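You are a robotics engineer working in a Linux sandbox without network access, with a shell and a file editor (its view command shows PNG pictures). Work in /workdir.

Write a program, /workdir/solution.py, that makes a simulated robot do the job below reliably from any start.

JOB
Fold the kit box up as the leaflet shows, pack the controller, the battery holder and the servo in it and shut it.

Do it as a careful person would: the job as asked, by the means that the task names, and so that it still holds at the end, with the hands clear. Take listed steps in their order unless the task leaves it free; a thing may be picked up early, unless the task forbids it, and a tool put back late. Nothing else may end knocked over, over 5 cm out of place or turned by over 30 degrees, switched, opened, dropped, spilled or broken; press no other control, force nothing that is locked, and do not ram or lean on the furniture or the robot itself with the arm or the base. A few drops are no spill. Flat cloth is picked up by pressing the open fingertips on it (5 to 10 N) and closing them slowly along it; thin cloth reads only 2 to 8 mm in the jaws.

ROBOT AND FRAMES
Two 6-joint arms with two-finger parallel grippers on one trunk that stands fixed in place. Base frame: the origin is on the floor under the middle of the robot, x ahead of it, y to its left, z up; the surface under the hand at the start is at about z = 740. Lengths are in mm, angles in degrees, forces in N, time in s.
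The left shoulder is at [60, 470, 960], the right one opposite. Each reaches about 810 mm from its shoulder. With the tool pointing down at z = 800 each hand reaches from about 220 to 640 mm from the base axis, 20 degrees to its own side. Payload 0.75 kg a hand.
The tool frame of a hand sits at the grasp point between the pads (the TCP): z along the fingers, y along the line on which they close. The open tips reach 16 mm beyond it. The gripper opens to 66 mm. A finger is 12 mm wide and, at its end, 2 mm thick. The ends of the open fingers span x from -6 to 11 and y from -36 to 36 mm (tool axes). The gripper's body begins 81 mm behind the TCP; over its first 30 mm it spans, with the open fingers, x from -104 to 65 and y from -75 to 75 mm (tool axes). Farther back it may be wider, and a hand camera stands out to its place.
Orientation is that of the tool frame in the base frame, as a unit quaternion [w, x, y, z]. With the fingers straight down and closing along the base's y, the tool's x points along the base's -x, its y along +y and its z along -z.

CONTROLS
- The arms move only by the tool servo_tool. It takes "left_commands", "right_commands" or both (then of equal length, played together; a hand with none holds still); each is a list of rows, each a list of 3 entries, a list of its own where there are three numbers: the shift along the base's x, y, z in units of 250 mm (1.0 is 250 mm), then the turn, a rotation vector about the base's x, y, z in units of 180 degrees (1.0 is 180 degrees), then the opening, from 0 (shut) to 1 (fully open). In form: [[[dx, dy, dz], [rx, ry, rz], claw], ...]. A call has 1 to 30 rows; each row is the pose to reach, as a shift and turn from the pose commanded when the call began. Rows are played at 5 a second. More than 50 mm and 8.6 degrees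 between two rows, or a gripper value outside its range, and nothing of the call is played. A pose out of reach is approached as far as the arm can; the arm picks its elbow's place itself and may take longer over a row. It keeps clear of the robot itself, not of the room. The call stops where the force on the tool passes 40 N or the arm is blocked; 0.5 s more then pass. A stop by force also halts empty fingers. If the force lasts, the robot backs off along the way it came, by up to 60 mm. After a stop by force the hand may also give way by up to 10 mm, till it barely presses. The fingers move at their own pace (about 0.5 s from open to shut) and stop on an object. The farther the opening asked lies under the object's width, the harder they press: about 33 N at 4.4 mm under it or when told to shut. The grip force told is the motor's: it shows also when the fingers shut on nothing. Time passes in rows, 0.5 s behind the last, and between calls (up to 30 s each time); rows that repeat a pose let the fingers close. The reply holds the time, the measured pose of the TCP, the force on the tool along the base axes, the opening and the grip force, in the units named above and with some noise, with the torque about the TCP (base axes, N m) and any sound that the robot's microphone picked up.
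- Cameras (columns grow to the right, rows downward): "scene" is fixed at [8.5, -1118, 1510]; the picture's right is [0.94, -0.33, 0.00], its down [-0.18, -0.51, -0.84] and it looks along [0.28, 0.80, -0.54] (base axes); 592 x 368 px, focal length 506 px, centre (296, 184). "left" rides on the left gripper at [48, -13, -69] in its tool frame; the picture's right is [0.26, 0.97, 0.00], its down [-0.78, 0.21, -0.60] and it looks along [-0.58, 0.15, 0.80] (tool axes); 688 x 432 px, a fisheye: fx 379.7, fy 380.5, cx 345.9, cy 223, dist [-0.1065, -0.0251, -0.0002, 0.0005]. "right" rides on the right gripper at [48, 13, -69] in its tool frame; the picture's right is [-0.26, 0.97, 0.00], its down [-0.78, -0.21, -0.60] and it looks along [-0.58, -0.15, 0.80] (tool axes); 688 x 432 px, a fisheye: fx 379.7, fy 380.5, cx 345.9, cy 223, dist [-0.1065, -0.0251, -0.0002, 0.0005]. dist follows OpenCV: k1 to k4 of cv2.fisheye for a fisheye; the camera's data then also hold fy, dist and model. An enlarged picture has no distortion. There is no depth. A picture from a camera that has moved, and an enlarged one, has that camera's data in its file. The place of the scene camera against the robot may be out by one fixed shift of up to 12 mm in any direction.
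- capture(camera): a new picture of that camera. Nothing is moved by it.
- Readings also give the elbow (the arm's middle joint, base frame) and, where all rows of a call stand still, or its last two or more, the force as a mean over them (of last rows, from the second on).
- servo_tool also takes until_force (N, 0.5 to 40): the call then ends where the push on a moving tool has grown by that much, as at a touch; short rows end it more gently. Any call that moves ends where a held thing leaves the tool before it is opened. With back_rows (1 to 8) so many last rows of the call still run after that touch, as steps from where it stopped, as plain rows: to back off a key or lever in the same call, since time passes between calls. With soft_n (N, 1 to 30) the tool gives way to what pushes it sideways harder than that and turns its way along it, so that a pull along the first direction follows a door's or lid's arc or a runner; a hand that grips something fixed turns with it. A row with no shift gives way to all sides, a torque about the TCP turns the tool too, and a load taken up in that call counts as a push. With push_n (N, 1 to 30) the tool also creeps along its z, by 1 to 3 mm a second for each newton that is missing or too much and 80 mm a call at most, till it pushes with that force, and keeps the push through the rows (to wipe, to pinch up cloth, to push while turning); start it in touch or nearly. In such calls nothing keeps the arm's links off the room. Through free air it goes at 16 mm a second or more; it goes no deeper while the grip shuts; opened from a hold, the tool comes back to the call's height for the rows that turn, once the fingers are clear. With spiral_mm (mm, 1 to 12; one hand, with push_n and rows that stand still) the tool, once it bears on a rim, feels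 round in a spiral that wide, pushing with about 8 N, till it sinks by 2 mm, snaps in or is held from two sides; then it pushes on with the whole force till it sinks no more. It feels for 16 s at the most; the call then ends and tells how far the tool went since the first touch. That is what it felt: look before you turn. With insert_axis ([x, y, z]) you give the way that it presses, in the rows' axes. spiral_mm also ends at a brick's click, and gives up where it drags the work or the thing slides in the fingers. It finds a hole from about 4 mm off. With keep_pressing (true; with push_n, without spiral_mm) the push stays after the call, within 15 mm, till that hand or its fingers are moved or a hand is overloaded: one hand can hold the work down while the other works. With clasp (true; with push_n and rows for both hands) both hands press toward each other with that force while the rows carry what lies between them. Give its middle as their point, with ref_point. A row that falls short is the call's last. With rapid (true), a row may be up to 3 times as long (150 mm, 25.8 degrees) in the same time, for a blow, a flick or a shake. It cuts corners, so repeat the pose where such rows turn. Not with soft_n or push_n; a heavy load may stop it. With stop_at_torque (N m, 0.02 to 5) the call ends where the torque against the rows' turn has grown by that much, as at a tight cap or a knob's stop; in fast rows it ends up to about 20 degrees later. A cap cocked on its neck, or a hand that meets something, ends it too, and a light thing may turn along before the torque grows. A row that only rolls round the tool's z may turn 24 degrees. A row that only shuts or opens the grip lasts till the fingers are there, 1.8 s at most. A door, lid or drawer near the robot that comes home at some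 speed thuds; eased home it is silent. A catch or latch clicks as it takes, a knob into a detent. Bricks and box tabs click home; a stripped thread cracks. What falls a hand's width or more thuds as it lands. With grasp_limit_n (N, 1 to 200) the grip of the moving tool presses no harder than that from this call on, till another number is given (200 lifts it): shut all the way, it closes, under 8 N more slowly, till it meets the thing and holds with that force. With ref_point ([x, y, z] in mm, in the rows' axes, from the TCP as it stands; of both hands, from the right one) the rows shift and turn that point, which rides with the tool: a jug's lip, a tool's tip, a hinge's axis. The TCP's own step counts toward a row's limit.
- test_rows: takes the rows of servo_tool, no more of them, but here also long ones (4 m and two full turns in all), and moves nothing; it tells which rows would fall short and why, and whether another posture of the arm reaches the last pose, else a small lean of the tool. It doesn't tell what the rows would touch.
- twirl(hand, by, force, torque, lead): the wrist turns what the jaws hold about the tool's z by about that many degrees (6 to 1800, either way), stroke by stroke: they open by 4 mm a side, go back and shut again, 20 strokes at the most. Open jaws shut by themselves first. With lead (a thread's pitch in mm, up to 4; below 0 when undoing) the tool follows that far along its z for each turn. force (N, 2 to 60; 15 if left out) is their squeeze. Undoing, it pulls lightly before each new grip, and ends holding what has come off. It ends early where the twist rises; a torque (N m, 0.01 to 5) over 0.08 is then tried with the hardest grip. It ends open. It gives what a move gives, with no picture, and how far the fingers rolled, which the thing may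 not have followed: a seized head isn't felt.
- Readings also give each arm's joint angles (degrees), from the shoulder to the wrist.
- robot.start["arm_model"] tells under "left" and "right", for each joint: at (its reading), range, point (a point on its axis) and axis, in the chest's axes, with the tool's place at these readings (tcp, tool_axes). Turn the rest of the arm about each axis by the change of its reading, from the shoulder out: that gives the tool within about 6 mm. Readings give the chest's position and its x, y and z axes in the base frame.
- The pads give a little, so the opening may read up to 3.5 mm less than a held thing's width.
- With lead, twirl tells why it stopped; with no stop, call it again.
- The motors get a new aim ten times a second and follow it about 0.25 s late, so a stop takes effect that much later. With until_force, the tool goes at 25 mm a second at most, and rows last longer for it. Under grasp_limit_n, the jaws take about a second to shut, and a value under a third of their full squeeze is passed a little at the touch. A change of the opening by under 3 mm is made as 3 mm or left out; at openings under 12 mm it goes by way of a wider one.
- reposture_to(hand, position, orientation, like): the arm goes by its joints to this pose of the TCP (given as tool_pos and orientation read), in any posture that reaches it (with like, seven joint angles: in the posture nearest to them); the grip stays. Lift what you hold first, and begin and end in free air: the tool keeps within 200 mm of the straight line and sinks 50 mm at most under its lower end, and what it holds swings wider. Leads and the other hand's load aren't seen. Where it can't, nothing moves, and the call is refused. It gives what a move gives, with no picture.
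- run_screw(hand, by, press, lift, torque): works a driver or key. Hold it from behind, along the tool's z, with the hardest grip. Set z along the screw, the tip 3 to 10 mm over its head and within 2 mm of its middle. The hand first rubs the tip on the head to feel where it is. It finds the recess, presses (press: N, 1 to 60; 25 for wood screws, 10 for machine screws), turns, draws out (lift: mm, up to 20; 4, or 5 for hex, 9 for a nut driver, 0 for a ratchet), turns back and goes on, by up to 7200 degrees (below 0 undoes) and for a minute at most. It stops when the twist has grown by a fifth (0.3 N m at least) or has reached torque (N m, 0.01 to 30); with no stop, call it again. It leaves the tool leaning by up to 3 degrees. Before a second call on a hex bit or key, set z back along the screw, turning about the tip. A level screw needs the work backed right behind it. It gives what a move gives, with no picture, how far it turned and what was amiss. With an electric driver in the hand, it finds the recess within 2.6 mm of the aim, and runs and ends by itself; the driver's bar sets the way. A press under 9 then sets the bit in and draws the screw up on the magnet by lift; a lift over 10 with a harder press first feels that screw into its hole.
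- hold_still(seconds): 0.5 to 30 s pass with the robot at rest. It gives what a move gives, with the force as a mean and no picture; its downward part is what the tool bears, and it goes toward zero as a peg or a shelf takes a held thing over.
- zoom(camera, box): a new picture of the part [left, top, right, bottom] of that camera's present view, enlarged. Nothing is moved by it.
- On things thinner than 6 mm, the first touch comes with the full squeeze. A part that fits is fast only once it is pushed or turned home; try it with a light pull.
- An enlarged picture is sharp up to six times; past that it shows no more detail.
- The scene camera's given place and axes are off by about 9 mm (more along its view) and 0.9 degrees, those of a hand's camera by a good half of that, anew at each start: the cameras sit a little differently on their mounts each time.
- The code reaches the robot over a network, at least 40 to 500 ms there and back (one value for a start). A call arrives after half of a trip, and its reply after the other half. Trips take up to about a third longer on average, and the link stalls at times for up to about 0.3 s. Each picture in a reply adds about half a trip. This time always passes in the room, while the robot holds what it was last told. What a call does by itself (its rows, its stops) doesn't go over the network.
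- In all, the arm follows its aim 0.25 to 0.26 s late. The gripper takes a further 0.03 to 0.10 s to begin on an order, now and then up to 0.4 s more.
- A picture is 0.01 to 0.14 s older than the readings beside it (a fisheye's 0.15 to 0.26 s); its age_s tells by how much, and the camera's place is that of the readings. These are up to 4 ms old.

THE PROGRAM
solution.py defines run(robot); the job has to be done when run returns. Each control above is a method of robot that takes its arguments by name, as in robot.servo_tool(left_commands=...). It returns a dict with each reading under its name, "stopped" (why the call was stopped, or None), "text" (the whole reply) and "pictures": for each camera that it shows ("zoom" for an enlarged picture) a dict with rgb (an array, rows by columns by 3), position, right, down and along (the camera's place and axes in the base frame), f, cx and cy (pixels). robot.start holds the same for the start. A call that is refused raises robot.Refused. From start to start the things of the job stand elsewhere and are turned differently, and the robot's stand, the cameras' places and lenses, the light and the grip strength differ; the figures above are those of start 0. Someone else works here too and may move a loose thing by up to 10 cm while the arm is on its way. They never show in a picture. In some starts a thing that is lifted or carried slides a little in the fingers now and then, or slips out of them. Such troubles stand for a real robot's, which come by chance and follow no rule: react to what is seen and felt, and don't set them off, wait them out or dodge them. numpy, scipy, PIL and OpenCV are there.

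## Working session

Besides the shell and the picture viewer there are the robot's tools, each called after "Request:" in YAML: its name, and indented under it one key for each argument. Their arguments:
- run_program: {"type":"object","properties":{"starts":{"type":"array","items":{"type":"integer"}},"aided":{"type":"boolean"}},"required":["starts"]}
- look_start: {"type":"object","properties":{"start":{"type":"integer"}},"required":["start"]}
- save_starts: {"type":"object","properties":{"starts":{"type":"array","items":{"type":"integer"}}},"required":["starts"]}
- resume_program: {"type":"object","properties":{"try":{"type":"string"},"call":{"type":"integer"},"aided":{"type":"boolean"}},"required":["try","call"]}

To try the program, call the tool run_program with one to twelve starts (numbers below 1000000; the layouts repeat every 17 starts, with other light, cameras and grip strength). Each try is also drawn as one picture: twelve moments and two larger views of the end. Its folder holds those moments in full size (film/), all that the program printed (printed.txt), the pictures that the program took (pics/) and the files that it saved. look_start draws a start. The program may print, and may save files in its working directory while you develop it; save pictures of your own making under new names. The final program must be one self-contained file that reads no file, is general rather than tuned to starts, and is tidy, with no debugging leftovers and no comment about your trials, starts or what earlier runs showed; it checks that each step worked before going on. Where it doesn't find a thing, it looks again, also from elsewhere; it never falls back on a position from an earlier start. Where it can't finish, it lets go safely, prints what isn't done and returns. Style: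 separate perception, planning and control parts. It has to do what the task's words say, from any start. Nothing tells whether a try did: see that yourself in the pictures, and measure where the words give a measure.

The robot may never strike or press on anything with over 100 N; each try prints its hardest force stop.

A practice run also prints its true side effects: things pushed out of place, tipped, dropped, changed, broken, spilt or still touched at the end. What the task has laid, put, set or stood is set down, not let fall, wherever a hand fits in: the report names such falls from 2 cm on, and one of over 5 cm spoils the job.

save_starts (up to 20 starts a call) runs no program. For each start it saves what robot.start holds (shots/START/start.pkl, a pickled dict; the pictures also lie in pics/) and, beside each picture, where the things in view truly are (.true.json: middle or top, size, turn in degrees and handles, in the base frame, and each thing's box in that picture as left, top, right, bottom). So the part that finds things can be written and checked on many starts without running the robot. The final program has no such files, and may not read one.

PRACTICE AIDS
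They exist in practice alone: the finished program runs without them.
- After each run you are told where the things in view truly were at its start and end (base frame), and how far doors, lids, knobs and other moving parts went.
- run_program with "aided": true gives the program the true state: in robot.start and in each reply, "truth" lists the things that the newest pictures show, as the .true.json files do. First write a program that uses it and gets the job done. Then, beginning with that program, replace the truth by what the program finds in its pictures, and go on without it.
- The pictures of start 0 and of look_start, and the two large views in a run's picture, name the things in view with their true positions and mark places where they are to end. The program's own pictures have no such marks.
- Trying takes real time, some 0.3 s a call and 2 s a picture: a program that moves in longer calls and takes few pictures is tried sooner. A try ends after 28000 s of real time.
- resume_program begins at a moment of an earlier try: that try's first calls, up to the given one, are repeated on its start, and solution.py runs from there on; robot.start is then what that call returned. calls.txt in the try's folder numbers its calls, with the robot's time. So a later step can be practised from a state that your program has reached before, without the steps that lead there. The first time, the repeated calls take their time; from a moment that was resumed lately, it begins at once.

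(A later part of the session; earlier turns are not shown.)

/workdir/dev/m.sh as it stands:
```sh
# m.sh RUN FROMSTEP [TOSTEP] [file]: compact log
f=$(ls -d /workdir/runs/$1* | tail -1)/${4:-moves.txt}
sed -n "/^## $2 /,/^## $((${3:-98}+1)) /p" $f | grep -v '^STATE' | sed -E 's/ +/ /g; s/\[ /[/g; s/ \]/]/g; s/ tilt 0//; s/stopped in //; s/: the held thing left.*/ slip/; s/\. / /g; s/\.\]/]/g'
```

```bash
cd /workdir && sh dev/m.sh 097_start302 10 10 | head -150
```

```text
## 10 roll in the front wall
 97 t244 l~ [-93 55 73] e [0.8 -0.2 0.4] F [12 -11 -5] w30.4 0N
 99 t255 l [-94 45 105] e [-0.2 0.1 -0.9] F [-3 2 -8] w30.0 0N
 100 t259 l~ [-2 182 87] e [-2.4 0.3 2.1] F [5 -2 6] w65.7 0N
 101 t261 l [-2 156 28] e [-1.8 0.6 2.4] F [-14 7 5] w65.7 0N
 102 t263 r~ [4 -34 28] e [4.2 1.3 3] F [-4 -3 6] w0.0 26N
 103 t265 r [3 -34 5] e [2.5 1.1 0.1] F [0 -2 20] w0.0 26N
 104 t270 l [2 115 91] e [1.6 0.2 -2.2] F [16 -10 -6] w65.7 0N
 105 t272 l~ [3 201 70] e [2.9 1.3 0.3] F [15 -6 -7] w65.7 0N
[106] look l ok 75 0.64 [401.3 -56.1 -5.4] T397,-59,-6 front=40/39 back=8/9
 107 t276 l~ [46 79 74] e [-1.7 -0.9 1.2] F [4 -4 5] w35.7 0N
 108 t279 l [47 81 37] e [-1.5 0.5 -0.5] F [2 -4 7] w2.1 33N
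 109 t281 l [47 79 69] e [-0.7 -1.3 -2.9] F [-1 2 -7] w35.9 0N
 110 t283 l~ [-49 80 70] e [-1.1 -0.7 -1.9] F [12 -16 -5] w35.9 0N
 111 t286 l [-47 82 36] e [0.7 2 -0.8] F [1 1 8] w2.1 33N
 112 t289 l [-49 82 70] e [-0.9 1.6 -1.4] F [-1 3 -8] w35.7 0N
 113 t292 l~ [1 200 69] e [1.2 0.7 -0.5] F [3 -2 5] w44.8 0N
 115 t300 l [0 77 23] e [-0.4 4.1 -1.7] F [-18 22 7] w29.8 3N
 116 t303 l [4 85 22] e [3.8 5.3 7.2] F [-3 7 17] w1.9 33N
 116 t303 r [4 -36 5] e [4.1 -1.4 -0.2] F [-3 -8 22] w0.0 26N
 117 t304 l [3 85 35] e [1.5 -0.4 -2.3] F [17 -18 0] w22.0 1N
 117 t304 r [1 -46 15] e [-2.8 -1.7 -3.5] F [8 8 -9] w0.0 26N
 118 t306 l [0 86 45] e [-0 1.1 -3.9] F [16 -17 -6] w42.2 0N
 118 t306 r [0 -54 23] e [-1.8 -0.6 -4.3] F [8 9 -8] w0.0 25N
 119 t308 l [-6 86 83] e [1.1 0.6 -2.2] F [-2 3 -8] w62.1 0N
 119 t308 r [-1 -73 57] e [-1 0.1 -1.5] F [9 8 -9] w0.0 26N
 120 t312 l~ [-51 162 169] e [1.4 -0.6 -0.9] F [14 -15 0] w65.9 0N
 120 t312 r~ [-13 -238 168] e [1.2 -0.4 -1.8] F [12 9 -2] w65.7 0N
[121] look l ok 166 0.65 [398 -75.6 -5.2] T396,-78,-5 front=19?/46 top=42?/1 inner=48?/1
[122] look r ok 156 0.60 [397.4 -77.2 -5.3] T396,-78,-5 front=19?/46 top=42?/1 inner=48?/1
[123] look l ok 167 0.63 [396.8 -76.7 -5.2] T396,-78,-5 front=19?/46 top=41?/1 inner=48?/1
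 124 t317 l~ [-59 181 160] e [-1.4 -1.2 -0] F [15 -14 0] w65.9 0N
[125] look l ok 132 0.60 [396.8 -76.3 -5.2] T396,-78,-5 front=24?/46 top=18?/1 inner=25?/1
 126 t321 l~ [-1 205 161] e [-1.5 -0.4 1.4] F [-18 12 -3] w65.9 0N
[127] look l ok 120 0.55 [396.8 -76 -5.2] T396,-78,-5 front=24?/46 top=18?/1 inner=25?/1
 128 t326 l~ [-83 123 160] e [-1.2 -1.1 0.8] F [-12 16 -3] w65.9 0N
[129] look l ok 118 0.66 [397.2 -75.5 -5.3] T396,-78,-5 front=28/46 top=12?/1 inner=25?/1
 130 t328 l~ [-57 66 160] e [0.4 -0.6 0.9] F [-18 24 -5] w65.9 0N
[131] look l ok 152 0.84 [396.7 -75.6 -5.4] T396,-78,-5 front=32/46 top=-2?/1 inner=32?/1
 132 t332 l~ [-51 182 169] e [-1.6 -1 -1.3] F [17 -15 2] w65.9 0N
 133 t336 r~ [-1 -33 15] e [-1.1 1.6 -0.5] F [-6 -6 6] w0.0 24N
 133 t336 l~ [48 80 73] e [-0.2 -0.7 0.4] F [3 -4 4] w35.5 0N
 134 t338 r [-2 -34 5] e [-2.1 0.9 -0.4] F [-2 -5 25] w0.0 24N
 135 t341 l [47 82 34] e [-1.3 1.4 -3.2] F [-6 6 6] w2.1 33N
 136 t344 l [48 81 68] e [-0.3 0.3 -1.2] F [-3 3 -8] w35.9 0N
 137 t346 l~ [-48 81 71] e [0.2 0.6 -1.5] F [10 -18 -6] w35.9 0N
 138 t349 l [-46 83 36] e [1.7 2.4 -1.7] F [0 0 7] w1.9 33N
 139 t352 l [-46 81 69] e [2.1 0.4 -1.5] F [-1 4 -8] w35.7 0N
 140 t355 l~ [0 190 70] e [-0 2.3 0.2] F [3 -2 5] w48.3 0N
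 141 t361 l [0 77 23] e [0.2 3.9 -1.7] F [-18 21 6] w29.4 2N
 !! 142 row 9 (left hand): the force on the tool passed its limit at 40 N (the readings are from after the []
 142 t364 l [3 87 22] e [0 0 0] F [5 -6 2] w1.9 33N
 142 t364 r [0 -34 5] e [0 0 0] F [-4 -3 1] w0.0 24N
 143 t366 l [3 86 22] e [3 6 -2.9] F [-19 26 6] w1.9 33N
 143 t366 r [0 -35 5] e [0.4 -0.4 -0.1] F [-5 -2 20] w0.0 24N
 144 t368 l [1 87 30] e [0.4 1.5 -7.1] F [18 -20 -6] w21.9 0N
 144 t368 r [0 -48 14] e [-0.7 -4.7 -4.4] F [9 9 -9] w0.0 25N
 145 t369 l [-2 91 38] e [0.2 4.4 -6.7] F [8 -8 -6] w42.0 0N
 145 t369 r [0 -59 24] e [-0.1 -3.6 -2.8] F [8 7 -10] w0.0 24N
 146 t371 l [-7 92 73] e [1.2 1.9 -4.5] F [2 -1 -7] w61.9 0N
 146 t371 r [-2 -80 53] e [-2 -1.6 -5.5] F [9 8 -8] w0.0 24N
 147 t375 l~ [-50 182 168] e [-0.9 -0.7 -1.8] F [14 -13 -2] w65.9 0N
 147 t375 r~ [-12 -217 167] e [-0.2 0.2 -3.3] F [11 8 -2] w65.9 0N
[148] look l ok 195 0.74 [399.9 -88.7 -4.9] T396,-93,-4 front=41/49 top=28?/1 inner=38?/1
[149] look r ok 158 0.60 [398.9 -92.4 -4.7] T396,-93,-4 front=38/49 top=31?/1 inner=39?/1
 150 t381 r~ [-93 -46 71] e [-0.5 -0.8 1.1] F [-6 -8 3] w35.7 0N
 150 t381 l~ [-16 208 124] e [0.1 1 -2.4] F [14 -10 -3] w65.9 0N
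 151 t384 r [-93 -47 32] e [-0.6 -1.7 0.5] F [0 -3 5] w1.7 32N
 152 t386 r [-95 -9 34] e [-0.6 -0.7 -0.6] F [-7 -10 3] w1.7 33N
 153 t388 r [-94 -44 100] e [-1 1.5 -2.4] F [0 -1 -8] w65.7 0N
[154] look r ok 96 0.59 [397.4 -54.8 -4.7] T397,-55,-5 front=42/49 top=26?/1 inner=36?/1
 155 t393 r~ [2 -33 15] e [1.6 1.6 0.1] F [-4 -4 6] w0.0 26N
 155 t393 l~ [1 162 78] e [0.9 1.9 -2.1] F [3 -2 5] w57.8 0N
 156 t395 r [1 -35 5] e [1.4 0.5 -0] F [-4 -5 20] w0.0 26N
 157 t400 l [-2 78 22] e [-1.6 4.5 -2] F [-18 21 8] w29.3 2N
 158 t403 l [2 88 21] e [2.2 7.5 6.6] F [-13 19 12] w1.9 33N
 158 t403 r [3 -35 5] e [3 -0.5 -0.4] F [0 -3 21] w0.0 26N
 159 t404 l [1 89 35] e [1.4 2.1 -0.7] F [13 -13 -6] w22.0 0N
 159 t404 r [2 -43 16] e [-0.7 -0.5 -1.9] F [9 9 -8] w0.0 26N
 160 t406 l [-1 90 51] e [0.8 1.5 0.4] F [16 -17 -6] w42.0 1N
 160 t406 r [2 -51 26] e [-0.3 -0.6 -2.6] F [8 9 -8] w0.0 26N
 161 t408 l [-7 89 90] e [0.2 -0.4 -0.3] F [-2 3 -10] w62.1 0N
 161 t408 r [2 -73 60] e [-1.2 -1.4 -1.5] F [10 9 -8] w0.0 26N
 162 t411 l~ [-47 164 170] e [-1.1 1.5 -0.3] F [15 -13 0] w65.9 0N
 162 t411 r~ [-13 -239 170] e [-0 -0.6 -0.4] F [11 8 -2] w65.5 0N
[163] look l ok 197 0.66 [398.1 -59.4 -3.7] T397,-62,-4 front=29/50 top=47?/1 inner=54?/1
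[164] look r ok 152 0.57 [398.2 -60.4 -3.8] T397,-62,-4 front=28/50 top=48?/1 inner=54?/1
[165] look l ok 193 0.64 [398 -60.2 -3.8] T397,-62,-4 front=28/50 top=47?/1 inner=55?/1
 166 t418 l~ [-58 163 161] e [-0.7 0.2 0.8] F [15 -14 0] w65.9 0N
[167] look l ok 101 0.50 [398.2 -60.4 -3.8] T397,-62,-4 front=28/50 top=47?/1 inner=55?/1
 168 t421 l~ [0 185 160] e [-0.4 -1.3 0] F [-17 13 -4] w65.9 0N
[169] look l ok 142 0.71 [398.2 -60 -3.8] T397,-62,-4 front=29/50 top=47?/1 inner=55?/1
 170 t424 l~ [-80 105 160] e [1.1 -0.4 -0.8] F [-11 15 -3] w65.9 0N
[171] look l FAIL 66 0.38 [398.2 -60 -3.8] T397,-62,-4 front=29/50 top=47?/1 inner=55?/1
 172 t428 l~ [58 164 161] e [0.5 0.9 0.4] F [-20 14 -4] w65.9 0N
[173] look l ok 133 0.59 [398.1 -59.7 -3.7] T397,-62,-4 front=29/50 top=46?/1 inner=55?/1
 174 t431 l~ [-42 166 169] e [2 -2.6 -0.6] F [16 -15 1] w65.9 0N
 175 t435 r~ [-1 -33 20] e [-1 2.5 4.8] F [0 -2 5] w0.0 26N
 175 t435 l~ [1 143 77] e [1.2 1.2 0.1] F [2 -1 6] w22.6 0N
 176 t436 r [-2 -35 5] e [-2.4 0 -0.3] F [-12 -12 25] w0.0 26N
 177 t442 l [-2 76 19] e [-1.9 2.7 -5] F [-12 16 3] w29.8 1N
 178 t445 l [-1 74 22] e [-1 -5.9 7.3] F [-2 2 8] w2.1 34N
 178 t445 r [-1 -35 5] e [-1 0.1 -0.5] F [-8 -8 24] w0.0 25N
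 179 t446 l [-5 75 37] e [-1.3 0.9 -0.1] F [17 -17 -7] w22.0 1N
 179 t446 r [-3 -43 16] e [-2.2 -0.6 -1.8] F [9 9 -9] w0.0 26N
 180 t448 l [-9 76 51] e [-0.8 0.8 -0.8] F [13 -16 -6] w42.2 0N
 180 t448 r [-4 -53 25] e [-1.6 -2.3 -3.8] F [8 8 -10] w0.0 26N
 181 t450 l [-16 78 89] e [0.2 0.7 -1.3] F [0 1 -8] w62.1 0N
 181 t450 r [-4 -74 57] e [-0.7 -1.5 -3.4] F [9 8 -8] w0.0 25N
 182 t454 l~ [-46 169 168] e [-1.4 1 -1.6] F [13 -13 -2] w65.9 0N
 182 t454 r~ [-19 -234 171] e [-1.2 -0.9 1] F [8 6 -2] w65.7 0N
[183] look l ok 197 0.66 [396 -75 -2.5] T394,-81,-2 front=41/50 top=28?/1 inner=40?/1
[184] look r ok 160 0.61 [395.9 -78.5 -2.4] T394,-81,-2 front=38/50 top=31?/1 inner=41?/1
 185 t461 r~ [-2 -36 13] e [-2 -0.6 -2.7] F [-5 -6 5] w0.0 23N
 185 t461 l~ [1 161 76] e [0.8 -0.2 -1] F [2 -2 5] w61.9 0N
 186 t463 r [-2 -36 5] e [-1.8 -0.5 -0.2] F [-13 -11 27] w0.0 23N
 187 t468 l [-1 76 23] e [-0.8 2.8 -1.7] F [-17 22 6] w31.2 2N
 188 t471 l [2 86 22] e [2.5 6.4 6.9] F [-15 24 14] w1.9 33N
 188 t471 r [0 -36 5] e [0.2 -1.1 -0.6] F [-5 -7 25] w0.0 23N
 189 t472 l [0 84 35] e [0.4 -2.6 -1.3] F [16 -21 -6] w21.9 0N
 189 t472 r [3 -44 15] e [2.4 -0.4 -2.5] F [9 8 -8] w0.0 23N
 190 t474 l [-7 84 45] e [-4.2 0.7 -5.2] F [-2 4 -8] w42.0 0N
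 190 t474 r [3 -53 26] e [0.4 -1.8 -2.2] F [10 8 -8] w0.0 23N
 191 t476 l [-15 83 84] e [-1.8 -0.3 -0.5] F [-2 3 -8] w61.9 1N
 191 t476 r [4 -74 58] e [-0.3 -1 -2.6] F [10 7 -9] w0.0 23N
 192 t480 l~ [-41 186 168] e [-1.8 -1.7 -1.5] F [14 -14 -1] w65.9 0N
 192 t480 r~ [-20 -214 171] e [1.8 -0.3 1.3] F [13 7 -2] w65.5 0N
[193] look l ok 190 0.77 [393.9 -89.1 -0.1] T393,-95,0 front=46/50 top=19?/1 inner=33?/1
[194] look r ok 147 0.57 [394.1 -92.4 -0.1] T393,-95,0 front=44/50 top=22?/1 inner=33?/1
 195 t486 r~ [-94 -49 67] e [-1 -4.2 -3] F [-4 -5 4] w35.9 0N
 195 t486 l~ [5 207 127] e [-0.2 -0.7 0.4] F [15 -11 -3] w65.9 0N
 196 t489 r [-95 -45 32] e [-1.7 0.1 0.1] F [-2 -4 4] w1.9 33N
 197 t491 r [-89 -4 32] e [0.8 -2.5 -1.5] F [-8 -10 3] w1.7 33N
 198 t493 r [-93 -44 100] e [-0.6 1.1 -1.7] F [-1 -1 -8] w65.9 0N
[199] look r ok 105 0.64 [398 -58.1 -4.8] T398,-60,-5 front=45/50 top=21?/1 inner=32?/1
 200 t498 r~ [1 -34 17] e [1.2 0.8 1.4] F [-5 -6 6] w0.0 26N
 200 t498 l~ [-1 160 82] e [-1.2 0.8 0.1] F [3 -2 5] w55.1 0N
 201 t500 r [1 -35 5] e [0.7 0.2 -0.3] F [2 -4 23] w0.0 25N
 202 t505 l [-1 77 22] e [-1.4 3.5 -2] F [-17 22 7] w29.1 3N
 203 t508 l [1 87 22] e [0.9 7.1 6.7] F [-7 12 19] w1.9 32N
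 203 t508 r [2 -35 5] e [2 -0.2 -0.7] F [0 -5 23] w0.0 26N
 204 t509 l [-3 87 37] e [-0.9 0.6 0.6] F [16 -18 -5] w21.9 0N
 204 t509 r [2 -43 16] e [0.3 -0.4 -1.5] F [9 8 -8] w0.0 26N
 205 t510 l [-6 88 52] e [-0.9 0.4 0.4] F [16 -17 -6] w42.0 0N
 205 t510 r [4 -51 29] e [1.7 -1 -0.4] F [8 8 -8] w0.0 26N
 206 t512 l [-13 87 93] e [0.3 0.2 1.6] F [0 1 -7] w61.9 0N
 206 t512 r [5 -72 62] e [0.6 -1.3 -1.5] F [9 8 -8] w0.0 25N
 207 t516 l~ [-49 166 170] e [-1.6 0.6 -0.4] F [14 -14 0] w65.9 0N
 207 t516 r~ [-13 -235 168] e [0.5 -0.6 -1.6] F [11 8 -1] w65.9 0N
[208] look l ok 196 0.66 [396.7 -65.5 -3.3] T395,-69,-3 front=34/51 top=40?/1 inner=45?/1
```

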